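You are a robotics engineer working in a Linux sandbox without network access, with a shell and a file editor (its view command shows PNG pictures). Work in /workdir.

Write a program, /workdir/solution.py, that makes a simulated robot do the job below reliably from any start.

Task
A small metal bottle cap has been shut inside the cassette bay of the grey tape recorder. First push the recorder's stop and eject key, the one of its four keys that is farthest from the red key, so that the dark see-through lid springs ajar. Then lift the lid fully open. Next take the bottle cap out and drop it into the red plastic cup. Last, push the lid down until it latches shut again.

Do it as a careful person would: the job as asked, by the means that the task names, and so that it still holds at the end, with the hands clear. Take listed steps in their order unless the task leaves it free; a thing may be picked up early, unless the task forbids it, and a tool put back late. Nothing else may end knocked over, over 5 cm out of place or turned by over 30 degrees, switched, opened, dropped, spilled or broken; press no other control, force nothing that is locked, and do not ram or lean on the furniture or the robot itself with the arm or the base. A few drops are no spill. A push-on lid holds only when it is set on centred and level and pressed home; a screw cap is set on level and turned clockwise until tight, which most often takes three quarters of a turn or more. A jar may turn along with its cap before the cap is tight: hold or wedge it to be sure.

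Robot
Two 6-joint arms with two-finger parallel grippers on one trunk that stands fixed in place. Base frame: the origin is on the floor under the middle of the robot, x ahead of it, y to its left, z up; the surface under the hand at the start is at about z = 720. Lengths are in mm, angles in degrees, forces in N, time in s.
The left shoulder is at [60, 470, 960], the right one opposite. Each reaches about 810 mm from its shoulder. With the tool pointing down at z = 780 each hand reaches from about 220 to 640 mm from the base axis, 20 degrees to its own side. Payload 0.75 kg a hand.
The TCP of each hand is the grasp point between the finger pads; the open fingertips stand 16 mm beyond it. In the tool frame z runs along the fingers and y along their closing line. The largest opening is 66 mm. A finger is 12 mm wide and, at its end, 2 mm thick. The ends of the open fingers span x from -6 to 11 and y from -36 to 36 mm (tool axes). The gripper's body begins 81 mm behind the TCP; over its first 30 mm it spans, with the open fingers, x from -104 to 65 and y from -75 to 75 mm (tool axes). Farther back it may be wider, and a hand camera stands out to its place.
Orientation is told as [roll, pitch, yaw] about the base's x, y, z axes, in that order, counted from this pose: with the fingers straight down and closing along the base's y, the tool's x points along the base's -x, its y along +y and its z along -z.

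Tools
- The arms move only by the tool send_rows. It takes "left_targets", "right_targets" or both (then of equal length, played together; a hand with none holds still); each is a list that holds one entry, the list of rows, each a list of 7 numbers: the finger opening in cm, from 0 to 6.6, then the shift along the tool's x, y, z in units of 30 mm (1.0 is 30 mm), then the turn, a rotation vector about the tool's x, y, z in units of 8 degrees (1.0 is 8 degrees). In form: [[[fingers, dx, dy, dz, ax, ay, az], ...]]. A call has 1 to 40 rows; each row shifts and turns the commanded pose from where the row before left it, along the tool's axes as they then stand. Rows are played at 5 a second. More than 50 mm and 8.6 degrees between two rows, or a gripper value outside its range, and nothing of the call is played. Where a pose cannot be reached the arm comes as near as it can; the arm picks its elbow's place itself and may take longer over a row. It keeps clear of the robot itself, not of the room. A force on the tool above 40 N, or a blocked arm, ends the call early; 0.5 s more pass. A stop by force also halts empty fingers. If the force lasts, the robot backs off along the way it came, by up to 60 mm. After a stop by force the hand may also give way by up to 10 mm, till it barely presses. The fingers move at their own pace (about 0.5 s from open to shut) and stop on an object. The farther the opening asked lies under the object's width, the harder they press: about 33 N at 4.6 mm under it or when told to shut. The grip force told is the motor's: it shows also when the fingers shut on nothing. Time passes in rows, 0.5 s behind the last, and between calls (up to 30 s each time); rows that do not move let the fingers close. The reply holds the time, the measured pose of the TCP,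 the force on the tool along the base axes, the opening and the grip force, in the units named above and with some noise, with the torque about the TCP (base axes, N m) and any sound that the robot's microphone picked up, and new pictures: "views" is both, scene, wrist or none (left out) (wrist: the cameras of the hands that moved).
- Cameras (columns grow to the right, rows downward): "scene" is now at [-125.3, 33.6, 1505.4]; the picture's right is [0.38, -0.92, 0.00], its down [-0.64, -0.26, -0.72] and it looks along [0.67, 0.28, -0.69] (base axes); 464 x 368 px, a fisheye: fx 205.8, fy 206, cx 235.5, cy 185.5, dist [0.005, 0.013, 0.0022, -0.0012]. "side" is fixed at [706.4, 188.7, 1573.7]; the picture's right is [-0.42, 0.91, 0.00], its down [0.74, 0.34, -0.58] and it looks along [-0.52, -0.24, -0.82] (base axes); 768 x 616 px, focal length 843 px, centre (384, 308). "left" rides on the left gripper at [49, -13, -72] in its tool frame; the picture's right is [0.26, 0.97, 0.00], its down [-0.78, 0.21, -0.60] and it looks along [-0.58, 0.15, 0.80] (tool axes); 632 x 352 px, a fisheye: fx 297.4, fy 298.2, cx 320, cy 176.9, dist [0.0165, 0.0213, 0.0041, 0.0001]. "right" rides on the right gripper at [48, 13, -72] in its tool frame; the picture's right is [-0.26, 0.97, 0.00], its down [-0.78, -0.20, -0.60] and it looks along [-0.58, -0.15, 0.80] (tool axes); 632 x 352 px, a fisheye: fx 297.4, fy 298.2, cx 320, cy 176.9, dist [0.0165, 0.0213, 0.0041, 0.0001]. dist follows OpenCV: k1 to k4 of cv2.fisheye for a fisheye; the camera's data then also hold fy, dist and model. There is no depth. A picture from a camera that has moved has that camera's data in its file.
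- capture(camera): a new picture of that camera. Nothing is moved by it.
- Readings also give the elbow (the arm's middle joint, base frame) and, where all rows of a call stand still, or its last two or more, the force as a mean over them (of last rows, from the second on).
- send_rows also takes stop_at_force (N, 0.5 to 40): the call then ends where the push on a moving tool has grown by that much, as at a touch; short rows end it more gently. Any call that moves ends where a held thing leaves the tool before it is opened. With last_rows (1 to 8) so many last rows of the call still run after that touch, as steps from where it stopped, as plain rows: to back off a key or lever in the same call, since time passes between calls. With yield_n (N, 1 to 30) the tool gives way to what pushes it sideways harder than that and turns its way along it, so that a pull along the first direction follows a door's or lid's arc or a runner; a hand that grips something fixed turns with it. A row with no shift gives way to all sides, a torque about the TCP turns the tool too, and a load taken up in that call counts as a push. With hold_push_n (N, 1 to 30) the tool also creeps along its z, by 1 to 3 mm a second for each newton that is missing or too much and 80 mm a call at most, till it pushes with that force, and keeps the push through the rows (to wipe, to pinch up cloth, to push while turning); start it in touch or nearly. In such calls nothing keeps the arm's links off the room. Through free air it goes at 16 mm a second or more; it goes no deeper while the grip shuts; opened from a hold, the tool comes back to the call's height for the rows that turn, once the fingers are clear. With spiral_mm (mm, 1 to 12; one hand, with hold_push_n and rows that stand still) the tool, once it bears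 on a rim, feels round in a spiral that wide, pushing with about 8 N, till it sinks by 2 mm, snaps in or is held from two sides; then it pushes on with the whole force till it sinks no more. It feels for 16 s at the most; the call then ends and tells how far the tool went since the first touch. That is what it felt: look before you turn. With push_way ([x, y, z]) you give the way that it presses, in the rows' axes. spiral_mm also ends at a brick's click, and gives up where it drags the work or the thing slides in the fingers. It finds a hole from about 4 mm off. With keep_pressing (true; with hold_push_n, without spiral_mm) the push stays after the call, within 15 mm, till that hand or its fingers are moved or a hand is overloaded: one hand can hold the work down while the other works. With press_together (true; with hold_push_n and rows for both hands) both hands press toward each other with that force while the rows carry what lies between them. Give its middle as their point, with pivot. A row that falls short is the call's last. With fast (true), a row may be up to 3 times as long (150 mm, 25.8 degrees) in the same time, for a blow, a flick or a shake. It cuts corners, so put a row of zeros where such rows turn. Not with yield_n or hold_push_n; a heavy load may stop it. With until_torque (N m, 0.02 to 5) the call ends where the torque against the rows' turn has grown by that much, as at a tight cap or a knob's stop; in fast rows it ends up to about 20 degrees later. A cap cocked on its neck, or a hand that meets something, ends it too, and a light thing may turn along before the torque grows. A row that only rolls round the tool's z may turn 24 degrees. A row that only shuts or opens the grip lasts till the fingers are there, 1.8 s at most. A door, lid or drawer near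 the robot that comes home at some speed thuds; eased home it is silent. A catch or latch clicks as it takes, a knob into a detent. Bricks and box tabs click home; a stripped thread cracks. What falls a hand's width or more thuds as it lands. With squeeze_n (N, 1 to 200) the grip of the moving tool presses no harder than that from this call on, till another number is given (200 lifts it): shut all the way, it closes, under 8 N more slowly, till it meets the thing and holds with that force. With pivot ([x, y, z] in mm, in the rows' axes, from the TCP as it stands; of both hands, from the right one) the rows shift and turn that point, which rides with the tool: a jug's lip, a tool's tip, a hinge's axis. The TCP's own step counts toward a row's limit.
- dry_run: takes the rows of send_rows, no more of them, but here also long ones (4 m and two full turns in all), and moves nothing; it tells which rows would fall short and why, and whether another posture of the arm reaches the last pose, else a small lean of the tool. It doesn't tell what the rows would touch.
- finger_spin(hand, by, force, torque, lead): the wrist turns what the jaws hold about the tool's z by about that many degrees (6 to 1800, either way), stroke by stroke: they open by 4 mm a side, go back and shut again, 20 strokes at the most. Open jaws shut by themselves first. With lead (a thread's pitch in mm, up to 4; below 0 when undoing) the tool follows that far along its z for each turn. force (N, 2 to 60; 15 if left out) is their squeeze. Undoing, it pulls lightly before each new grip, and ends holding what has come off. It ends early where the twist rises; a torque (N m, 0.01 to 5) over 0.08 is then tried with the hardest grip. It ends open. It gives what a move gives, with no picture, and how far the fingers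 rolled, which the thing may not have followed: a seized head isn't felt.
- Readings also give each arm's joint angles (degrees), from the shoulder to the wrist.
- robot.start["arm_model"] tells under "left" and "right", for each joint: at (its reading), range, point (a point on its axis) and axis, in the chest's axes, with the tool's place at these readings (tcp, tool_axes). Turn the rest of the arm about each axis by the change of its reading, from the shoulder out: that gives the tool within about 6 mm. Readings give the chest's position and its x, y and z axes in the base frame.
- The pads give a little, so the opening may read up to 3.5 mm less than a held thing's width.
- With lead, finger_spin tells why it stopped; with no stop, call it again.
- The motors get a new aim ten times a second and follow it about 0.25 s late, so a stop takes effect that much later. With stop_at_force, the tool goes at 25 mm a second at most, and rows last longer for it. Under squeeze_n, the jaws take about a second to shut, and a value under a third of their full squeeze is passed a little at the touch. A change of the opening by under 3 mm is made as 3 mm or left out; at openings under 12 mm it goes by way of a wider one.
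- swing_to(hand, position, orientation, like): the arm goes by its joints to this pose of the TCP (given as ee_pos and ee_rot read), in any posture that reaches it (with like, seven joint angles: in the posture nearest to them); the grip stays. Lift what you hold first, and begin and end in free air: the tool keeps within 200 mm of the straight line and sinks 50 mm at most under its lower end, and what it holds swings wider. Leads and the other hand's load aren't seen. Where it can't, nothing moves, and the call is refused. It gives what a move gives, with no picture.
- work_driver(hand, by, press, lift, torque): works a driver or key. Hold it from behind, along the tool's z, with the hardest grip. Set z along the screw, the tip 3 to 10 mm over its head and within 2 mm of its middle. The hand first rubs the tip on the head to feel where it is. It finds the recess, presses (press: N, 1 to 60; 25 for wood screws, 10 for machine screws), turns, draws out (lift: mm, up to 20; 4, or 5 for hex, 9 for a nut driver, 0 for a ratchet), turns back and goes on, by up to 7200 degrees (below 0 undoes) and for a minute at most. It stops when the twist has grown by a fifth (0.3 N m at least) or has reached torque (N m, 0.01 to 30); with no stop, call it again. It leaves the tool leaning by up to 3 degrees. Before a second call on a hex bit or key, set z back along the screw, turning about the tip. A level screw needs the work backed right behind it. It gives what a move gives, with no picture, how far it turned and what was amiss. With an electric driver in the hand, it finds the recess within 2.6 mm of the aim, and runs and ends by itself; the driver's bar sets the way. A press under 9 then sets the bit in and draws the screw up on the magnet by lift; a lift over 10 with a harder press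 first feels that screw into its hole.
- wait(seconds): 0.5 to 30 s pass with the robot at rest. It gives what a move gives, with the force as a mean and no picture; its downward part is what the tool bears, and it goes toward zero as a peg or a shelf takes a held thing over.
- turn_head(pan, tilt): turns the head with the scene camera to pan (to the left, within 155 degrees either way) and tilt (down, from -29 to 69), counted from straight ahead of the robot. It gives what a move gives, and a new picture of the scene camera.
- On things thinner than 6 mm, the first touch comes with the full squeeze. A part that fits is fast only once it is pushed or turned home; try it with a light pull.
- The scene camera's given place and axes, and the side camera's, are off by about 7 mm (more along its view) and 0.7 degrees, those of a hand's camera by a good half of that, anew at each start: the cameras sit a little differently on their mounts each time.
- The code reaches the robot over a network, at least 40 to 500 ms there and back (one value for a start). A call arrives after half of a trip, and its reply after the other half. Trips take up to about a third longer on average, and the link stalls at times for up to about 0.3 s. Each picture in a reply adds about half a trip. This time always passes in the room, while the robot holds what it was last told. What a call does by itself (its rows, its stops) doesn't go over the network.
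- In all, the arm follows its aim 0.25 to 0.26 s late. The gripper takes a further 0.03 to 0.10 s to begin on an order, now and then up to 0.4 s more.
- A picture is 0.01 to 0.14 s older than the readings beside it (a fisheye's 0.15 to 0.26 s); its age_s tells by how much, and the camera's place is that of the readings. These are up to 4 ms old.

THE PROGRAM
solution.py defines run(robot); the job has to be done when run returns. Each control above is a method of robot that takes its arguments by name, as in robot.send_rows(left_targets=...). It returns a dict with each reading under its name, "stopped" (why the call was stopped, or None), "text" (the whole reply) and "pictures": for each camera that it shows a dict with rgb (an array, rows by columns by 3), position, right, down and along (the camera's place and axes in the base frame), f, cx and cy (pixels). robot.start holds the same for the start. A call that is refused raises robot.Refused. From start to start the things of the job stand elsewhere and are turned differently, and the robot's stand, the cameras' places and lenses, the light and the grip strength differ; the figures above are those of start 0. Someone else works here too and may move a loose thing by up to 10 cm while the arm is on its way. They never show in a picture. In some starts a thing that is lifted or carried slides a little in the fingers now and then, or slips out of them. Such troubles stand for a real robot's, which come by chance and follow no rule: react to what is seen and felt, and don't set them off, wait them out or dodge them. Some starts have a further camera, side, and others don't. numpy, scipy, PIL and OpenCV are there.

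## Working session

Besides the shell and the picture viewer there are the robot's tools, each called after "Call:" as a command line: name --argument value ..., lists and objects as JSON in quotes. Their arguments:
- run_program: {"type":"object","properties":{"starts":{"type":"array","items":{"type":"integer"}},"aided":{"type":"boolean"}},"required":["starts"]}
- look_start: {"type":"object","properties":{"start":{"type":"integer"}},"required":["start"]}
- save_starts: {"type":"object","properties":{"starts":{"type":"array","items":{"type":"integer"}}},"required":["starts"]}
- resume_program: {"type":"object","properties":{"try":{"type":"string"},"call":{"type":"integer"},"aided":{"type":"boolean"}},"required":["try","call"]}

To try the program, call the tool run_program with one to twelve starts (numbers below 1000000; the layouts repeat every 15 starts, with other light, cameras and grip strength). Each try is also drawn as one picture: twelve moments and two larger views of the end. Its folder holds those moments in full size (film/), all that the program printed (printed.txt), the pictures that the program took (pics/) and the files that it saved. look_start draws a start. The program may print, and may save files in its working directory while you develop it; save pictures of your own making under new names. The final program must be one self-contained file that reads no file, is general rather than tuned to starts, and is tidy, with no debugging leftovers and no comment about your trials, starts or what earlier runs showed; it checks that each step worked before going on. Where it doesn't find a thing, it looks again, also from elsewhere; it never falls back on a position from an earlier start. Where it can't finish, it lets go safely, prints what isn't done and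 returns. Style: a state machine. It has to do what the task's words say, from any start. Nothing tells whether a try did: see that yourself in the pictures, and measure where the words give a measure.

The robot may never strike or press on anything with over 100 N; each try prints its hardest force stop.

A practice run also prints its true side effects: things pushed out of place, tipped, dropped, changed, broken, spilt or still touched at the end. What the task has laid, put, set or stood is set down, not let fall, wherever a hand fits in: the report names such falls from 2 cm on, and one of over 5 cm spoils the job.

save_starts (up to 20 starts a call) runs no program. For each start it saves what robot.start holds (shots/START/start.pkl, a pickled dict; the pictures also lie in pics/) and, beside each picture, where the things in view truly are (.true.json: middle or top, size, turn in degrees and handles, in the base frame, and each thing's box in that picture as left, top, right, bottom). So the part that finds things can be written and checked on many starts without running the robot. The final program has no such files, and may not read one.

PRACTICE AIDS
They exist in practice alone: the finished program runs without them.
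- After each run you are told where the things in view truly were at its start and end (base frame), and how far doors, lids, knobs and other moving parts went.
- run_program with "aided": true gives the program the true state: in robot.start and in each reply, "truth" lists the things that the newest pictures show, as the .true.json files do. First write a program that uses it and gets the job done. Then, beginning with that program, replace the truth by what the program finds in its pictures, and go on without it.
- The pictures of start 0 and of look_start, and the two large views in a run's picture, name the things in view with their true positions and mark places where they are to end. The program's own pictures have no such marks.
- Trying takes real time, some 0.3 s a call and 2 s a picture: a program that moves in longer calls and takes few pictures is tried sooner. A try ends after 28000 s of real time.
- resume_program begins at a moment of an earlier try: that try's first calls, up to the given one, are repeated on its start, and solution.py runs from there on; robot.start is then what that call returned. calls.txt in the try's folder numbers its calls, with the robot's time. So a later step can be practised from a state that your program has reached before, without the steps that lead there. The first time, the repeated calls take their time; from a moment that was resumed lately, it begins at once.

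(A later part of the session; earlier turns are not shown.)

```bash
cd /workdir && ls && wc -l src/*.py dev.py && cat build.sh && cat src/0_head.py src/a_geom.py src/b_pic.py
```

```text
__pycache__
build.sh
cam.py
clear.py
dev.py
e1.py
e2.py
e3.py
e4.py
e5.py
e6.py
exp1.py
exp2.py
final.py
fit.py
from.sh
kin.py
lib.py
mont.py
pics
runs
shots
show.py
solution.py
src
start0
summ.py
t1.py
t10.py
t11.py
t12.py
t13.py
t14.py
t15.py
t16.py
t17.py
t18.py
t19.py
t2.py
t20.py
t21.py
t22.py
t23.py
t24.py
t25.py
t26.py
t3.py
t4.py
t5.py
t6.py
t7.py
t8.py
t9.py
v
views.pkl
views2.pkl
xarm.py
xlib.py
    4 src/0_head.py
   62 src/a_geom.py
   97 src/b_pic.py
  181 src/c_fit.py
  154 src/d_arm.py
  286 src/e_world.py
   90 src/f_plan.py
  336 src/g_job.py
   65 dev.py
 1275 total
cd /workdir; cat src/*.py > final.py; if [ "$1" = dev ]; then cat final.py dev.py > solution.py; else cp final.py solution.py; fi; python3 -m py_compile solution.py
import itertools
from collections import Counter
from dataclasses import dataclass

import cv2
import numpy as np
from scipy.optimize import least_squares
from scipy.spatial.transform import Rotation

UP = np.array([0.0, 0.0, 1.0])
TOOL_DOWN = np.diag([-1.0, 1.0, -1.0])


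# ---------------------------------------------------------------- geometry

def turn(vector):
    """Rotation matrix of a rotation vector in degrees."""
    return Rotation.from_rotvec(vector, degrees=True).as_matrix()


def turn_vector(matrix):
    return Rotation.from_matrix(matrix).as_rotvec(degrees=True)


def heading(azimuth):
    return np.array([np.cos(np.radians(azimuth)), np.sin(np.radians(azimuth)), 0.0])


def azimuth_of(vector):
    return np.degrees(np.arctan2(vector[1], vector[0]))


def unit(vectors):
    return vectors / np.maximum(np.linalg.norm(vectors, axis=-1, keepdims=True), 1e-9)


class Pose:
    """A place and three axes; pose(points) maps its own coordinates outward."""

    def __init__(self, place=(0, 0, 0), axes=np.eye(3)):
        self.place, self.axes = np.array(place, float), np.array(axes, float)

    def __call__(self, points):
        return np.asarray(points, float) @ self.axes.T + self.place

    def __mul__(self, other):
        return Pose(self(other.place), self.axes @ other.axes)

    def inverse(self):
        return Pose(-self.place @ self.axes, self.axes.T)

    def shifted(self, shift):
        return Pose(self.place + shift, self.axes)

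    def way_to(self, other, step, turn_step):
        """Evenly spaced poses up to and including the other one."""
        shift, swing = other.place - self.place, turn_vector(self.axes.T @ other.axes)
        count = int(np.ceil(max(np.linalg.norm(shift) / step, np.linalg.norm(swing) / turn_step, 1e-6)))
        return [Pose(self.place + shift * k / count, self.axes @ turn(swing * k / count))
                for k in range(1, count + 1)]


def hand_at(tip, lean=0.0, toward=0.0, yaw=0.0):
    """TCP pose with the fingertips at tip and the fingers leaning toward an azimuth."""
    axes = turn(heading(toward - 90) * lean) @ turn(UP * yaw) @ TOOL_DOWN
    return Pose(np.asarray(tip, float) - 16 * axes[:, 2], axes)


# ---------------------------------------------------------------- pictures

class Picture:
    """A camera picture with its lens model and its edge maps."""
    DIRECTIONS = 12
    MARGIN = 64
    LENS_FIELD = 1.16

    def __init__(self, data):
        self.rgb = np.asarray(data["rgb"], np.uint8)
        axes = np.array([data["right"], data["down"], data["along"]], float).T
        self.pose = Pose(data["position"], Rotation.from_matrix(axes).as_matrix())
        self.focal = np.array([data["f"], data.get("fy", data["f"])], float)
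        self.centre = np.array([data["cx"], data["cy"]], float)
        self.dist = np.array(data["dist"], float) if data.get("model") == "fisheye" else None
        grid = np.stack(np.meshgrid(*map(np.arange, self.rgb.shape[1::-1])), -1)
        self.hidden = np.linalg.norm((grid - self.centre) / self.focal, axis=-1) > self.LENS_FIELD
        self.hidden &= self.dist is not None
        logs = np.log(self.rgb.astype(np.float32) + 25)
        red, green, blue = logs.transpose(2, 0, 1)
        planes = np.dstack([logs.mean(2), 1.5 * (red - blue), 1.5 * green - 0.75 * (red + blue)])
        planes = cv2.GaussianBlur(planes, (0, 0), 0.9)
        self.slopes = [cv2.Sobel(planes, cv2.CV_32F, 1 - k, k) / 8 for k in (0, 1)]
        self.maps = {}

    def bend(self, angle):
        square = angle * angle
        k = self.dist
        return 1 + square * (k[0] + square * (k[1] + square * (k[2] + square * k[3])))

    def pixels(self, points):
        """Pixels of points given in the camera's own axes."""
        radius = np.maximum(np.hypot(points[..., 0], points[..., 1]), 1e-9)
        angle = np.arctan2(radius, points[..., 2])
        spread = np.tan(np.minimum(angle, 1.5)) if self.dist is None else angle * self.bend(angle)
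        return points[..., :2] * (spread / radius)[..., None] * self.focal + self.centre

    def rays(self, pixels):
        """Unit rays of pixels, in the camera's own axes."""
        flat = (np.asarray(pixels, float) - self.centre) / self.focal
        spread = np.linalg.norm(flat, axis=-1, keepdims=True)
        angle = np.arctan(spread)
        if self.dist is not None:
            for _ in range(10):
                angle = spread / self.bend(angle)
        return np.concatenate([unit(flat) * np.sin(angle), np.cos(angle)], -1)

    def shows(self, pixels):
        height, width = self.hidden.shape
        column, row = np.moveaxis(np.round(pixels).astype(int), -1, 0)
        inside = (column > 2) & (column < width - 3) & (row > 2) & (row < height - 3)
        return inside & ~self.hidden[row.clip(0, height - 1), column.clip(0, width - 1)]

    @staticmethod
    def sample(image, pixels):
        pixels = pixels.astype(np.float32)
        return cv2.remap(image, pixels[..., 0], pixels[..., 1], cv2.INTER_LINEAR)

    @staticmethod
    def edge_strength(slope_x, slope_y, normal_x, normal_y):
        across = np.linalg.norm(slope_x * normal_x + slope_y * normal_y, axis=-1)
        along = np.linalg.norm(slope_x * normal_y - slope_y * normal_x, axis=-1)
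        return np.maximum(across - 1.5 * along, 0)

    def edge_map(self, index):
        """Padded map of how much more each place looks like an edge of one direction than its surroundings."""
        if index not in self.maps:
            angle = np.pi * index / self.DIRECTIONS
            edge = self.edge_strength(*self.slopes, np.float32(np.cos(angle)), np.float32(np.sin(angle)))
            edge = cv2.GaussianBlur(edge / (edge + 0.03), (0, 0), 1.3)
            edge = (edge - cv2.blur(edge, (21, 21))) * ~self.hidden
            self.maps[index] = np.pad(edge, self.MARGIN)
        return self.maps[index]

    def shift_scores(self, pixels, normals, reach):
        """Summed edge evidence for every whole-pixel shift of the given edge points."""
        total = np.zeros((2 * reach + 1,) * 2, np.float32)
        bins = np.round(np.arctan2(normals[:, 1], normals[:, 0]) / np.pi * self.DIRECTIONS).astype(int)
        corners = np.round(pixels).astype(int) + self.MARGIN - reach
        for (column, row), index in zip(corners, bins % self.DIRECTIONS):
            window = self.edge_map(index)[max(row, 0):row + len(total), max(column, 0):column + len(total)]
            if window.shape == total.shape:
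                total += window
        return total

    def nearest_edges(self, pixels, normals, spread):
        """Offset along each normal to the likeliest edge, and the weight of that edge."""
        offsets = np.arange(-2.5 * spread - 1, 2.5 * spread + 1.01, 0.25)
        probes = pixels[:, None] + normals[:, None] * offsets[:, None]
        edge = self.edge_strength(*(self.sample(slope, probes) for slope in self.slopes),
                                  normals[:, None, :1], normals[:, None, 1:])
        peak = (edge >= np.roll(edge, 1, 1)) & (edge > np.roll(edge, -1, 1))
        peak[:, [0, -1]] = False
        weight = peak * edge / (edge + 0.03) * np.exp(-0.5 * (offsets / spread) ** 2)
        return offsets[weight.argmax(1)], weight.max(1)
```

```bash
cd /workdir && cat src/c_fit.py src/d_arm.py
```

```text
# ---------------------------------------------------------------- edge fitting

@dataclass
class Fit:
    values: np.ndarray
    covariance: np.ndarray
    seen: int = 0
    quality: float = 0.0
    merit: float = -np.inf


class EdgeFitter:
    """Fits the values of a model to the edges in a picture, given a Gaussian prior.

    The model maps values to edge points and their directions, in the camera's axes;
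    its second function tells which of those points the camera can see.
    """

    def __init__(self, picture, edges, visible, guess, covariance):
        self.picture, self.edges, self.visible = picture, edges, visible
        self.guess, self.covariance = np.array(guess, float), covariance
        self.stiffness = np.linalg.inv(covariance)

    def pixels(self, values):
        return self.picture.pixels(self.edges(values)[0])

    def outline(self, values, clip=True):
        points, directions = self.edges(values)
        pixels = self.picture.pixels(points)
        tangents = unit(self.picture.pixels(points + 0.5 * directions) - pixels)
        used = self.visible(values) & (self.picture.shows(pixels) if clip else points[:, 2] > 0)
        return used, pixels[used], tangents[used] @ [[0, 1], [-1, 0]]

    def motion(self, values, used):
        """How the used pixels move with each value."""
        base = self.pixels(values)[used]
        return np.stack([(self.pixels(values + step)[used] - base) / 0.01
                         for step in 0.01 * np.eye(len(values))], -1)

    def candidates(self, count, draws=60):
        """Best values among draws from the prior, each slid over the picture as a whole."""
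        used, pixels, normals = self.outline(self.guess)
        if used.sum() < 12:
            return []
        slide = self.motion(self.guess, used).mean(0)
        scatter = slide @ self.covariance @ slide.T
        gain = self.covariance @ slide.T @ np.linalg.inv(scatter)
        reach = int(np.clip(3.5 * np.sqrt(scatter.diagonal().max()), 5, 50))
        shifts = np.stack(np.meshgrid(*[np.arange(-reach, reach + 1)] * 2), -1)
        unlikely = np.einsum("...i,ij,...j", shifts, np.linalg.inv(scatter), shifts)
        steps = np.random.default_rng(0).multivariate_normal(0 * self.guess, self.covariance, draws)
        steps[0] = 0
        found = []
        for step in steps - steps @ slide.T @ gain.T:
            used, pixels, normals = self.outline(self.guess + step, clip=False)
            scores = self.picture.shift_scores(pixels[::2], normals[::2], reach) - 0.1 * unlikely
            best = np.unravel_index(scores.argmax(), scores.shape)
            found.append((scores[best], self.guess + step + gain @ shifts[best]))
        return [values for _, values in sorted(found, key=lambda item: -item[0])[:count]]

    def refine(self, values):
        values = np.array(values)
        for spread in (4, 3, 3, 2, 2, 1.5, 1.5, 1.2, 1.2):
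            used, pixels, normals = self.outline(values)
            if used.sum() < 12:
                return Fit(self.guess, self.covariance)
            offsets, weights = self.picture.nearest_edges(pixels, normals, spread)
            slope = np.einsum("ij,ijk->ik", normals, self.motion(values, used))
            weighted = slope.T * weights * 0.3 / spread ** 2
            covariance = np.linalg.inv(weighted @ slope + self.stiffness)
            values += covariance @ (weighted @ offsets + self.stiffness @ (self.guess - values))
        strain = (values - self.guess) @ self.stiffness @ (values - self.guess)
        return Fit(values, covariance, used.sum(), weights.mean(), (weights - 0.2).sum() - 0.4 * strain)

    def solve(self, count=6):
        fits = [self.refine(values) for values in [self.guess] + self.candidates(count)]
        return max(fits, key=lambda fit: fit.merit)


def line_points(lines, spacing):
    """Points along straight lines, and the direction at each."""
    points, directions = [], []
    for start, end in np.array(lines, float):
        count = max(2, int(np.linalg.norm(end - start) / spacing))
        points.append(start + (end - start) * np.linspace(0, 1, count + 2)[1:-1, None])
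        directions.append(np.tile(unit(end - start), (count, 1)))
    return np.vstack(points), np.vstack(directions)


def box_lines(low, high):
    """The edges of a box that are long enough to be seen."""
    corners = np.unique([[(low, high)[k >> axis & 1][axis] for axis in range(3)] for k in range(8)], axis=0)
    return [(a, b) for a, b in itertools.combinations(corners, 2)
            if np.count_nonzero(a - b) == 1 and np.abs(a - b).sum() > 12]


def box_hides(low, high, points, eye):
    way = eye - points + 1e-9
    near, far = (np.add(low, 0.3) - points) / way, (np.subtract(high, 0.3) - points) / way
    enter, leave = np.minimum(near, far).max(1), np.maximum(near, far).min(1)
    return (enter < leave) & (leave > 0) & (enter < 1)


# ---------------------------------------------------------------- shapes

class Fingers:
    """The fingers in the tool's axes, with the middle of their tips at x = 0."""
    CAMERA_SHIFT = np.array([-4.7, 0.0, 0.0])
    LINES = [((-4.8, -0.4, 15.8), (-20.6, 3.7, -30)), ((-4.8, -0.4, 15.8), (4.8, -0.4, 16)),
             ((4.8, 0.9, 16), (10, 12, -10))]
    PARTS = [[(-5, -0.5, 16), (5, -0.5, 16), (5, 1, 16), (-28, 4, -50), (-21, 20.5, -30), (14, 4, -30), (14, 20.5, -30)],
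             [(13, 3, -28), (13, 21, -28), (23, 4, -41), (23, 23, -41), (24, 4, -52), (24, 23, -52),
              (-33, 4, -58), (-33, 23, -58), (-25, 4, -75), (15, 4, -75), (15, 23, -75)]]
    HELD = [(-16, -8, 10), (-16, 8, 10), (0, -17, 14), (0, 17, 14), (18, -9, 20), (18, 9, 20)]
    BODY = [((-25, -76, -99), (15, 76, -73)), ((41, -26, -93), (64, 26, -70)), ((-112, -26, -125), (-62, 26, -88))]

    @staticmethod
    def opened(points, opening, side):
        return (np.asarray(points, float) + [0, opening / 2, 0]) * [1, side, 1]

    @classmethod
    def edges(cls, opening):
        return line_points(np.vstack([cls.opened(cls.LINES, opening, side) for side in (-1, 1)]), 1.5)

    @classmethod
    def mask(cls, picture, mount, opening, holding):
        """The part of a picture that the fingers and what they hold cover."""
        mask = np.zeros(picture.hidden.shape, np.uint8)
        parts = [cls.opened(part, opening, side) for part in cls.PARTS for side in (-1, 1)]
        for part in parts + [cls.HELD] * holding:
            points = line_points(list(itertools.combinations(part, 2)), 2)[0]
            pixels = picture.pixels(mount.inverse()(points)).astype(np.int32)
            cv2.fillConvexPoly(mask, cv2.convexHull(pixels), 1)
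        return cv2.dilate(mask, cv2.getStructuringElement(cv2.MORPH_ELLIPSE, (15, 15))) > 0


class Recorder:
    """The recorder about the middle of its top: x toward the keys, y from the red key to the eject key."""
    HEIGHT = 52.0
    CASE = (-124.5, -74.5, -16.7), (124.5, 74.5, 0)
    KEYS = [((79, y - 11.4, 0), (105.5, y + 11.4, 9)) for y in (-51, -17, 17, 51)]
    DISPLAY = (-58.8, 8, 0), (-42.2, 63.7, 0)
    BAY = (-22, -63.5, 0), (58.5, 63.5, 0)
    PLATE = (0, -70.4, -0.5), (84.5, 70.4, 1.5)
    TAB = (81, -19.6, 1.5), (87.5, 19.6, 14)
    RED_KEY = np.array([92.0, -51.0, 9.0])
    EJECT_KEY = np.array([92.0, 51.0, 9.0])
    BAY_FLOOR = -18.0
    SOLIDS = [((-124.5, -74.5, -52), (124.5, 74.5, -22)),
              ((58.5, -74.5, -52), (124.5, 74.5, 0)), ((52, -63.5, -52), (60, 63.5, -8)),
              ((-124.5, -74.5, -52), (-22, 74.5, 0)), ((-24, -63.5, -52), (-16, 63.5, -6)),
              ((-24, 63.5, -52), (60, 74.5, 0)), ((-24, -74.5, -52), (60, -63.5, 0)),
              ((12.8, 18.8, -30), (17.2, 23.2, -8)), ((12.8, -23.2, -30), (17.2, -18.8, -8))]

    def __init__(self):
        def outline(boxes, spacing):
            return line_points([line for box in boxes for line in box_lines(*box)], spacing)
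        self.body = [outline([self.CASE], 5), outline(self.KEYS, 3.5), outline([self.DISPLAY], 4),
                     outline([self.BAY], 4)]
        self.lid = [outline([self.PLATE], 6), outline([self.TAB], 3.5)]
        parts = [len(points) for points, _ in self.body + self.lid]
        self.in_bay = np.repeat([False, False, False, True, False, False], parts)
        self.on_lid = np.repeat([False, False, False, False, True, True], parts)
        self.points, self.directions = (np.vstack(column) for column in zip(*self.body + self.lid))

    @staticmethod
    def lid_pose(angle):
        return Pose([-20, 0, 2], turn([0, -angle, 0]))

    def edges(self, angle):
        lid, moves = self.lid_pose(angle), self.on_lid[:, None]
        return (np.where(moves, lid(self.points), self.points),
                np.where(moves, self.directions @ lid.axes.T, self.directions))

    def visible(self, angle, eye):
        points, to_lid = self.edges(angle)[0], self.lid_pose(angle).inverse()
        hidden = [box_hides(*box, points, eye) for box in [self.CASE] + self.KEYS]
        hidden += [box_hides(*box, to_lid(points), to_lid(eye)) for box in (self.PLATE, self.TAB)]
        return ~np.any(hidden, 0) & ~(self.in_bay & (angle < 45))


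# ---------------------------------------------------------------- the arm

class OutOfReach(Exception):
    pass


class Arm:
    """Moves one hand through poses as the motors read them, leading each joint by its friction."""
    JOINTS = [0, 1, 3, 4, 5, 6]
    EASY_ELBOW = 52.0

    def __init__(self, robot, side):
        self.robot, self.side, self.reply = robot, side, robot.start
        model, chest = robot.start["arm_model"][side], np.array(robot.start["chest position"])
        self.zero = np.array(model["at"])[self.JOINTS]
        self.limits = np.array(model["range"])[self.JOINTS] + [4, -4]
        self.limits[2, 0] += 12
        self.pivots = np.array(model["point"])[self.JOINTS] + chest
        self.joint_axes = unit(np.array(model["axis"])[self.JOINTS])
        self.tool = Pose(model["tcp"] + chest, Rotation.from_matrix(np.transpose(model["tool_axes"])).as_matrix())
        self.shoulder = self.pivots[1]
        self.span = np.linalg.norm(np.diff(self.pivots[[1, 2, 4]], axis=0), axis=1).sum()
        self.camera = self.pose.inverse() * Picture(robot.start["pictures"][side]).pose
        self.mirror = np.array([1, 1 if side == "right" else -1, 1])
        self.command, self.opening = self.pose, 66.0
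        self.sense, self.bias = np.zeros(6), np.zeros(6)
        self.heard = ""

    def read(self, name):
        return self.reply[f"{self.side}_{name}"]

    @property
    def pose(self):
        axes = Rotation.from_euler("xyz", self.read("ee_rot"), degrees=True).as_matrix() @ TOOL_DOWN
        return Pose(self.read("ee_pos"), axes)

    @property
    def width(self):
        return self.read("gripper_width")

    @property
    def holding(self):
        return self.opening == 0 and self.width > 15 and "left the tool" not in str(self.reply.get("stopped"))

    @property
    def angles(self):
        angles = np.array(self.read("joint angles"))[self.JOINTS]
        return self.solve(self.pose, angles, within_limits=False)

    def forward(self, angles):
        """Tool pose and Jacobian (per degree) at the given joint angles."""
        link, pivots, axes = Pose(), [], []
        for pivot, axis, swing in zip(self.pivots, self.joint_axes, turn(self.joint_axes * (angles - self.zero)[:, None])):
            pivots.append(link(pivot))
            axes.append(link.axes @ axis)
            link = link * Pose(pivot - swing @ pivot, swing)
        tool = link * self.tool
        return tool, np.vstack([np.radians(np.cross(axes, tool.place - pivots)).T, np.transpose(axes)])

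    def solve(self, pose, angles=None, within_limits=True):
        if angles is None:
            waist = azimuth_of(pose([0, 0, -200]) - self.shoulder)
            spin = (waist - azimuth_of(pose.axes[:, 1]) + 270) % 360 - 180
            angles = [waist * self.mirror[1], 35, 70, 0, 70, spin * self.mirror[1]]
        angles = np.array(angles, float)
        for _ in range(40):
            tool, jacobian = self.forward(angles)
            miss = np.r_[pose.place - tool.place, turn_vector(pose.axes @ tool.axes.T)]
            if np.abs(miss).max() < 0.02:
                break
            step = np.linalg.solve(jacobian.T @ jacobian + 1e-3 * np.eye(6), jacobian.T @ miss)
            angles += step * min(1, 12 / np.abs(step).max())
        outside = np.any((angles < self.limits[:, 0]) | (angles > self.limits[:, 1]))
        if within_limits and (outside or np.abs(miss).max() > 0.5):
            raise OutOfReach
        return angles

    def toward(self, place):
        return azimuth_of(place - self.shoulder)

    def elbow(self, *poses):
        """The least bend of the elbow at these poses; zero if one is out of reach."""
        if any(np.linalg.norm(pose([0, 0, -200]) - self.shoulder) > self.span for pose in poses):
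            return 0
        try:
            return min(self.solve(pose)[2] for pose in poses)
        except OutOfReach:
            return 0

    def lead(self, angles):
        """How far each joint must be told to go beyond its aim, against sag and friction."""
        stretch = np.linalg.norm((self.forward(angles)[0]([0, 0, -200]) - self.shoulder)[:2])
        sag = np.array([0, -stretch / 315, -0.2, 0.1, 0, 0])
        friction = np.array([0.15, stretch / 415, 0.38, 0.15, 0.28, 0.2])
        return sag + self.bias + self.sense * friction

    def send(self, poses, hold=0, **options):
        rows = []
        for pose in poses:
            for part in self.command.way_to(pose, 45, 8):
                step = self.command.inverse() * part
                rows.append([*step.place / 30, *turn_vector(step.axes) / 8])
                self.command = part
        rows = [[self.opening / 10] + [float(value) for value in row] for row in rows + [[0] * 6] * hold]
        self.heard = ""
        for first in range(0, len(rows), 40):
            self.reply = self.robot.send_rows(**{f"{self.side}_targets": [rows[first:first + 40]]}, **options)
            self.heard += str(self.reply.get("heard") or "")
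            if self.reply["stopped"] or any("out of reach" in key for key in self.reply):
                self.command = self.forward(self.angles + self.lead(self.angles))[0]
                return False
        return True

    def follow(self, path, free=True, hold=1):
        """Go through joint angles; in free air, learn from where the arm comes to rest."""
        last, poses = self.angles, []
        for angles in path:
            moved = np.abs(angles - last) > 0.08
            self.sense = np.where(moved, np.sign(angles - last), self.sense)
            last = np.where(moved, angles, last)
            poses.append(self.forward(angles + self.lead(angles))[0])
        done = self.send(poses, hold)
        if done and free:
            self.bias = np.clip(self.bias + 0.6 * (path[-1] - self.angles), -0.6, 0.6)
        return done

    def move(self, *poses, step=20.0, free=True, hold=1):
        """Go in straight lines, step mm to a row."""
        last, path = self.pose, [self.angles]
        for pose in poses:
            for part in last.way_to(pose, step, min(6.0, step / 2)):
                path.append(self.solve(part, path[-1]))
            last = pose
        return self.follow(path[1:], free, hold)

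    def travel(self, pose):
        """Go by the joints, for long ways and turns well above the table."""
        start, end = self.angles, self.solve(pose)
        count = max(np.abs(end - start).max() / 6, np.linalg.norm(pose.place - self.pose.place) / 25, 2)
        return self.follow(np.linspace(start, end, int(count) + 1)[1:], hold=2)

    def swing(self, pose):
        """Go to a pose that is given outright, so that the commanded pose is known exactly."""
        like = np.insert(self.solve(pose), 2, 0)
        orientation = Rotation.from_matrix(pose.axes @ TOOL_DOWN).as_euler("xyz", degrees=True)
        self.reply = self.robot.swing_to(hand=self.side, position=pose.place.tolist(),
                                         orientation=orientation.tolist(), like=like.tolist())
        self.command = self.pose if self.reply["stopped"] else pose

    def grip(self, opening, squeeze=None):
        self.opening = opening
        self.send([], hold=7 if squeeze else 4, **({"squeeze_n": squeeze} if squeeze else {}))
```

```bash
cd /workdir && cat src/e_world.py src/f_plan.py
```

```text
# ---------------------------------------------------------------- what is known of the scene

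def circle(radius, height, count=48):
    angles = np.linspace(0, 2 * np.pi, count, endpoint=False)
    return np.c_[radius * np.cos(angles), radius * np.sin(angles), np.full(count, height)]


def redness(rgb):
    red, green, blue = np.moveaxis(rgb.astype(np.float32), -1, 0)
    return (red - green - 0.5 * np.abs(green - blue)) / (red + green + blue + 30)


def greenness(rgb):
    red, green, blue = np.moveaxis(rgb.astype(np.float32), -1, 0)
    return (green - np.maximum(red, blue)) / (red + green + blue + 20)


def yellowness(rgb):
    red, green, blue = np.moveaxis(rgb.astype(np.float32), -1, 0)
    return (np.minimum(red, green) - blue) / 255


def paleness(rgb):
    return rgb.min(-1) / 255


@dataclass
class Round:
    """A round thing of one colour, which lies above one of the thresholds."""
    foot_radius: float
    top_radius: float
    height: float
    colour: object
    thresholds: tuple

    @property
    def hull(self):
        return np.vstack([circle(self.foot_radius, 0), circle(self.top_radius, self.height)])


CUP = Round(27.5, 36.5, 100, redness, (0.16, 0.11, 0.24))
CAP = Round(15.5, 13.4, 6, greenness, (0.10, 0.06))
UPTURNED_CAP = Round(13.4, 15.5, 6, paleness, tuple(np.arange(0.2, 0.96, 0.06)))
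BOTTLE_LID = Round(15.5, 15.5, 13, yellowness, (0.3, 0.22, 0.15))
BOTTLE_RADIUS, BOTTLE_HEIGHT = 32.0, 216.0


class World:
    """Kalman estimate of the recorder, its lid and the error in the hand's readings."""
    PLACE, YAW, LID, SHIFT, TILT = slice(0, 3), 3, 4, slice(5, 8), slice(8, 11)
    TABLE = 720.0

    def __init__(self, robot, arm):
        self.robot, self.recorder = robot, Recorder()
        self.values = np.zeros(11)
        self.values[2] = self.TABLE + Recorder.HEIGHT
        self.covariance = np.diag(np.array([20, 20, 4, 6, 1, 6, 6, 6, 3, 3, 3.0]) ** 2)
        self.cup = self.bottle = self.picture = None
        self.use(arm)

    def use(self, arm):
        """See through this arm's camera from now on; nothing is known yet of its error."""
        self.arm, self.told, self.told_mount = arm, arm.pose, arm.camera
        self.mount = self.told_mount.shifted(Fingers.CAMERA_SHIFT)
        self.expect(range(5, 11), 0, [6, 6, 6, 3, 3, 3])

    @property
    def table(self):
        return self.values[2] - Recorder.HEIGHT

    @property
    def lid(self):
        return self.values[self.LID]

    def frame(self, values=None):
        values = self.values if values is None else values
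        return Pose(values[self.PLACE], turn(UP * values[self.YAW]))

    def true_pose(self, told, values=None):
        values = self.values if values is None else values
        return Pose(told.place + values[self.SHIFT], turn(values[self.TILT]) @ told.axes)

    def told_pose(self, true):
        return Pose(true.place - self.values[self.SHIFT], turn(-self.values[self.TILT]) @ true.axes)

    def camera(self, values=None):
        return self.true_pose(self.told, values) * self.mount

    def loosen(self, index, spread):
        self.covariance[index, index] += np.square(spread)

    def expect(self, index, value, spread):
        """Forget what was known of some values, and take this instead."""
        self.covariance[index, :] = self.covariance[:, index] = 0
        self.values[index], self.covariance[index, index] = value, np.square(spread)

    def capture(self, mask=True):
        """Take a wrist picture; the hand's error may have drifted with the way gone since the last one."""
        self.picture = Picture(self.robot.capture(camera=self.arm.side)["pictures"][self.arm.side])
        if mask:
            self.picture.hidden |= Fingers.mask(self.picture, self.mount, self.arm.width, self.arm.holding)
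        told = self.picture.pose * self.told_mount.inverse()
        gone = self.told.inverse() * told
        way = min(np.linalg.norm(gone.place) + 2 * np.linalg.norm(turn_vector(gone.axes)), 300)
        self.loosen([5, 6, 7], 1.2 + way / 90)
        self.loosen([8, 9, 10], 0.4 + way / 200)
        self.loosen([0, 1, 3], 0.3)
        self.told = told

    def calibrate(self):
        """Find how the camera sits on the hand from the edges of the open fingers."""
        self.capture(mask=False)
        points, directions = Fingers.edges(self.arm.width)
        nominal = self.told_mount.shifted(Fingers.CAMERA_SHIFT)

        def mount(values):
            return Pose(nominal.place + values[:3], turn(values[3:]) @ nominal.axes)

        def edges(values):
            view = mount(values).inverse()
            return view(points), directions @ view.axes.T

        fit = EdgeFitter(self.picture, edges, lambda values: np.ones(len(points), bool), np.zeros(6),
                         np.diag([16, 16, 16, 0.16, 0.16, 0.16])).solve()
        if fit.quality > 0.62:
            self.mount = mount(fit.values)
        return fit.quality > 0.62

    def fitter(self, values, covariance):
        def edges(values):
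            points, directions = self.recorder.edges(values[self.LID])
            view = self.camera(values).inverse() * self.frame(values)
            return view(points), directions @ view.axes.T

        def visible(values):
            return self.recorder.visible(values[self.LID], self.frame(values).inverse()(self.camera(values).place))

        return EdgeFitter(self.picture, edges, visible, values, covariance)

    def believable(self, fit):
        """Enough edges match, and the red key, if in view, is the reddest of the keys."""
        if fit.seen < 30 or fit.quality < 0.3:
            return False
        view = self.camera(fit.values).inverse() * self.frame(fit.values)
        reds = []
        for low, high in Recorder.KEYS:
            pixels = self.picture.pixels(view(np.random.default_rng(0).uniform(low, high, (200, 3))))
            pixels = pixels[self.picture.shows(pixels)]
            colours = self.picture.sample(self.picture.rgb, pixels[None])[0] if len(pixels) > 120 else None
            reds.append(np.nan if colours is None else np.percentile(redness(colours), 85))
        return not (reds[0] < 0.02 or any(red > 0.08 for red in reds[1:]))

    def adopt(self, fit):
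        if not self.believable(fit):
            return False
        self.values, self.covariance = fit.values, fit.covariance
        return True

    def track(self):
        """Update from the latest picture; False if the recorder is not seen where it was."""
        return self.adopt(self.fitter(self.values, self.covariance).solve())

    def track_lid(self, angles, spread):
        """Update from the latest picture, trying the lid at several angles."""
        fits = []
        for angle in angles:
            self.expect(self.LID, angle, spread)
            fits.append(self.fitter(self.values, self.covariance).solve(3))
        return self.adopt(max(fits, key=lambda fit: fit.merit))

    def from_above(self, middle, reach, scale):
        """The latest picture as seen from straight above, true to scale at the height of the middle."""
        grid = np.stack(np.meshgrid(*[np.arange(-reach, reach + 1) * scale] * 2), -1)
        points = middle + np.dstack([grid, np.zeros(grid.shape[:2])])
        pixels = self.picture.pixels(self.camera().inverse()(points))
        smooth = cv2.GaussianBlur(self.picture.rgb, (0, 0), 0.8)
        plan = Picture({"rgb": self.picture.sample(smooth, pixels), "position": middle, "f": 1, "cx": 0, "cy": 0,
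                        "right": [1, 0, 0], "down": [0, 1, 0], "along": [0, 0, 1]})
        plan.hidden = cv2.dilate(np.uint8(~self.picture.shows(pixels)), np.ones((5, 5))) > 0
        return plan

    def search(self, reach=130, scale=2.5):
        """Look for the recorder anywhere in the latest picture, turned any way."""
        self.expect([2, 5, 6, 7], [self.TABLE + Recorder.HEIGHT, 0, 0, 0], 6)
        camera = self.camera()
        ray = camera.axes @ self.picture.rays(self.picture.centre * [1, 0.6])
        middle = camera.place + ray * (self.values[2] - camera.place[2]) / ray[2]
        plan = self.from_above(middle, reach, scale)
        points, directions = self.recorder.edges(self.lid)
        flat = (self.recorder.visible(self.lid, np.array([100, 0, 1e4])) & (np.abs(points[:, 2] - 4) < 6)
                & (np.abs(directions[:, 2]) < 0.5))
        hints = []
        for yaw in range(-180, 180, 5):
            spin = turn(UP * yaw)[:2].T
            scores = plan.shift_scores(points[flat] @ spin / scale + reach,
                                       np.cross(directions[flat], UP) @ spin, reach)
            row, column = np.unravel_index(scores.argmax(), scores.shape)
            hints.append((scores.max(), *middle[:2] + (np.array([column, row]) - reach) * scale, yaw))
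        fits = []
        for _, *hint in sorted(hints, reverse=True)[:6]:
            self.expect([0, 1, self.YAW], hint, [8, 8, 3])
            fits.append(self.fitter(self.values, self.covariance).solve(3))
        fits = [fit for fit in fits if fit.seen > 150 and self.believable(fit)]
        return bool(fits) and self.adopt(max(fits, key=lambda fit: fit.merit))

    def region(self, points):
        """The part of the latest picture that the hull of these points covers and the fingers leave free."""
        outline = cv2.convexHull(np.int32(np.round(self.picture.pixels(self.camera().inverse()(points)))))
        return (cv2.fillConvexPoly(np.zeros(self.picture.hidden.shape, np.uint8), outline, 1) > 0) & ~self.picture.hidden

    def blobs(self, thing, allowed, together):
        """Outlines of the patches of the thing's colour, and if asked of all of them together."""
        colour = thing.colour(cv2.GaussianBlur(self.picture.rgb, (0, 0), 0.8))
        for threshold in thing.thresholds:
            mask = cv2.morphologyEx(np.uint8((colour > threshold) & allowed), cv2.MORPH_CLOSE, np.ones((5, 5)))
            contours = cv2.findContours(mask, cv2.RETR_LIST, cv2.CHAIN_APPROX_NONE)[0]
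            contours = [contour for contour in contours if cv2.contourArea(contour, oriented=True) < -60]
            yield from (contour[:, 0].astype(float) for contour in contours)
            if together and len(contours) > 1:
                yield np.vstack(contours)[:, 0].astype(float)

    def find_round(self, thing, level, spread, near=None):
        """Feet of all blobs in the latest picture that have the thing's shape and size, the best first."""
        picture, camera, hull = self.picture, self.camera(), thing.hull
        normals, view, found = circle(1, 0, 36)[:, :2], camera.inverse(), []
        allowed = ~picture.hidden if near is None else self.region(hull * [1.8, 1.8, 1] + near)
        free = cv2.erode(np.uint8(np.pad(allowed, 1)), np.ones((7, 7)))[1:-1, 1:-1] > 0
        for pixels in self.blobs(thing, allowed, near is not None):
            extremes = pixels[(pixels @ normals.T).argmax(0)]
            clear = free[tuple(extremes[:, ::-1].astype(int).T)]
            ray = camera.axes @ picture.rays(extremes.mean(0))
            if clear.sum() < (22 if near is None else 10) or ray[2] > -0.2:
                continue
            guess = camera.place + ray * (level + thing.height / 2 - camera.place[2]) / ray[2] - UP * thing.height / 2
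            size = np.ptp(picture.pixels(view(hull + guess)), axis=0).mean()
            if not 0.5 < np.ptp(pixels, axis=0).mean() / size < 1.4:
                continue
            extent = (extremes * normals).sum(1) - 0.3

            def misfit(place):
                outline = picture.pixels(view(hull + place))
                return np.r_[((outline @ normals.T).max(0) - extent)[clear] / 2, (place[2] - level) / spread]

            foot = least_squares(misfit, guess, loss="soft_l1").x
            error = 2 * np.percentile(np.abs(misfit(foot)[:-1]), 80) / (0.6 + 0.03 * size)
            outline = cv2.convexHull(np.float32(picture.pixels(view(hull + foot))))
            filled = near is not None or cv2.contourArea(np.float32(pixels)) > 0.7 * cv2.contourArea(outline)
            if error < 1 and filled and abs(foot[2] - level) < 3 * spread:
                found.append((error + 10 / clear.sum(), foot))
        return [foot for _, foot in sorted(found, key=lambda item: item[0])]

    def support(self, place):
        """Height of what a small thing would lie on at this place."""
        local = self.frame().inverse()(place)[:2]
        for (low, high), depth in ((Recorder.BAY, -Recorder.BAY_FLOOR), (Recorder.CASE, 0)):
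            if np.all((local > np.add(low[:2], -2)) & (local < np.add(high[:2], 2))):
                return self.values[2] - depth
        return self.table

    def find_caps(self):
        """Bottle caps that lie in the bay, on the recorder or on the table: (foot, which way up)."""
        levels = self.values[2] + np.array([Recorder.BAY_FLOOR, 0, -Recorder.HEIGHT])
        return [(foot, side) for side in (CAP, UPTURNED_CAP) for level in levels
                for foot in self.find_round(side, level, 4) if abs(self.support(foot) - level) < 1]

    def note_bottle(self):
        for foot in self.find_round(BOTTLE_LID, self.table + BOTTLE_HEIGHT - BOTTLE_LID.height, 3)[:1]:
            self.bottle = np.r_[foot[:2], self.table]

    def note_cup(self):
        """Update the cup's place from the latest picture; False if it is not seen."""
        feet = [] if self.cup is None else self.find_round(CUP, self.table, 6, near=self.cup)
        feet = feet or self.find_round(CUP, self.table, 15)
        self.cup = np.r_[feet[0][:2], self.table] if feet else None
        return bool(feet)

    def cup_filling(self):
        """Size of the largest patch inside the cup that is not red, as a share of a cap's size."""
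        inside = self.region(self.cup + circle(CUP.top_radius - 6, CUP.height))
        red = redness(cv2.GaussianBlur(self.picture.rgb, (0, 0), 1.2))
        patches = np.uint8(inside & (red < 0.35 * np.median(red[inside])))
        areas = cv2.connectedComponentsWithStats(patches)[2][1:, cv2.CC_STAT_AREA]
        cap = self.picture.pixels(self.camera().inverse()(self.cup + CAP.hull))
        return areas.max(initial=0) / cv2.contourArea(cv2.convexHull(np.float32(cap)))


# ---------------------------------------------------------------- room for the hand

def box_gap(points, low, high):
    """Least distance from the points to a box; below zero when one is inside."""
    beyond = np.maximum(np.subtract(low, points), np.subtract(points, high))
    return (np.linalg.norm(np.maximum(beyond, 0), axis=1) + np.minimum(beyond.max(1), 0)).min()


def cylinder_gap(points, foot, radius, height):
    flat = np.c_[np.linalg.norm((points - foot)[:, :2], axis=1), points[:, 2] - foot[2]]
    return box_gap(flat, (-radius, -height), (radius, height))


def hand_points(*openings):
    """Points on the edges of the fingers at these openings, and on the gripper's body, in the tool's axes."""
    lines = [line for opening, part, side in itertools.product(openings, Fingers.PARTS, (-1, 1))
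             for line in itertools.combinations(Fingers.opened(part, opening, side), 2)]
    tips = [Fingers.opened(Fingers.PARTS[0][:3], opening, side) for opening in openings for side in (-1, 1)]
    body = [line for box in Fingers.BODY for line in box_lines(*box)]
    points = np.vstack([*tips, line_points(lines, 2.5)[0], line_points(body, 6)[0]])
    cells = np.round(points / np.where(points[:, 2:] > -12, 1.5, 5))
    return points[np.unique(np.c_[cells, points[:, 2] > -12], axis=0, return_index=True)[1]]


def room_for(world, points, foot):
    """Least gap around points of the hand at work above a foot, weighed by how much room each thing deserves."""
    tall = ((world.cup, CUP.top_radius, CUP.height), (world.bottle, BOTTLE_RADIUS, BOTTLE_HEIGHT))
    gaps = [cylinder_gap(points, *thing) / 2 - 3 for thing in tall if thing[0] is not None]
    to_recorder = world.frame().inverse()
    points, foot = to_recorder(points), to_recorder(foot)
    to_lid = Recorder.lid_pose(world.lid).inverse()
    behind = UP * (60 if to_lid(foot)[2] < 0 else -60)
    gaps += [box_gap(to_lid(points), np.minimum(low, low + behind), np.maximum(high, high + behind)) / 2 - 4
             for low, high in (Recorder.PLATE, Recorder.TAB)]
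    near = points[(points[:, 2] > foot[2] + 3) & (points[:, 2] < 25)]
    if len(near):
        gaps += [box_gap(near, *box) - 5 for box in Recorder.KEYS]
        gaps += [box_gap(near, *box) - 1 for box in Recorder.SOLIDS]
    return min(gaps)


def best_reachable(world, plans, lift):
    """Of (merit, pose, plan) the best plan that the arm reaches, also when lifted; a stretched arm counts less."""
    best, choice = -np.inf, None
    for merit, pose, plan in sorted(plans, key=lambda item: -item[0]):
        if merit <= best:
            break
        pose = world.told_pose(pose)
        elbow = world.arm.elbow(pose, pose.shifted(UP * lift))
        merit -= 0.15 * max(Arm.EASY_ELBOW - elbow, 0)
        if elbow > 28 and merit > best:
            best, choice = merit, plan
    if choice is None:
        raise OutOfReach
    return best, choice


def grasp_pose(foot, lean, yaw):
    """Fingers on both sides of the cap, their lower corners on its support and near its middle."""
    tip = foot + heading(yaw) * np.clip(lean / 6, -3, 3) + UP * 4.8 * abs(np.sin(np.radians(lean)))
    return hand_at(tip, lean, yaw, yaw)


def plan_grasp(world, foot, opening, failed):
    """The way to pinch the cap at its rim with the most room around the hand: merit, (lean, yaw)."""
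    points, plans = hand_points(opening, 30), []
    for lean, yaw in itertools.product(range(-35, 41, 5), range(-180, 180, 5)):
        pose = grasp_pose(foot, lean, yaw)
        room = room_for(world, pose(points), foot)
        if room > -10:
            room = min(room, *(room_for(world, pose(points) + UP * lift, foot) for lift in (20, 45, 80)))
        doubt = sum(1.0 for plan in failed if abs(plan[0] - lean) + abs(plan[1] - yaw) < 12)
        plans.append((min(room, 6) - 0.04 * abs(lean - 15) - doubt, pose, (lean, yaw)))
    return best_reachable(world, plans, 80)


def plan_release(world, height):
    """The way to hold the fingertips over the cup with room around the hand and the camera looking in."""
    tip = world.cup + UP * (CUP.height + height)
    toward, points, plans = world.arm.toward(tip), hand_points(66), []
    points, start = points[points[:, 2] < -20], world.true_pose(world.arm.pose)
    spin = (azimuth_of(start.axes[:, 1]) - world.arm.toward(start.place) + 90) % 360 - 180
    for lean, turned in itertools.product(range(10, 66, 5), (-160, -140, -120, 120, 140, 160)):
        pose = hand_at(tip, lean, toward, toward + turned)
        room = min(room_for(world, pose(points), tip), pose(points)[:, 2].min() - world.table - 65)
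        merit = min(room, 8) - 0.05 * abs(lean - 35) + 0.04 * abs(turned) - 0.005 * abs(turned - spin)
        plans.append((merit, pose, (lean, toward, toward + turned)))
    return best_reachable(world, plans, 55)[1]
```

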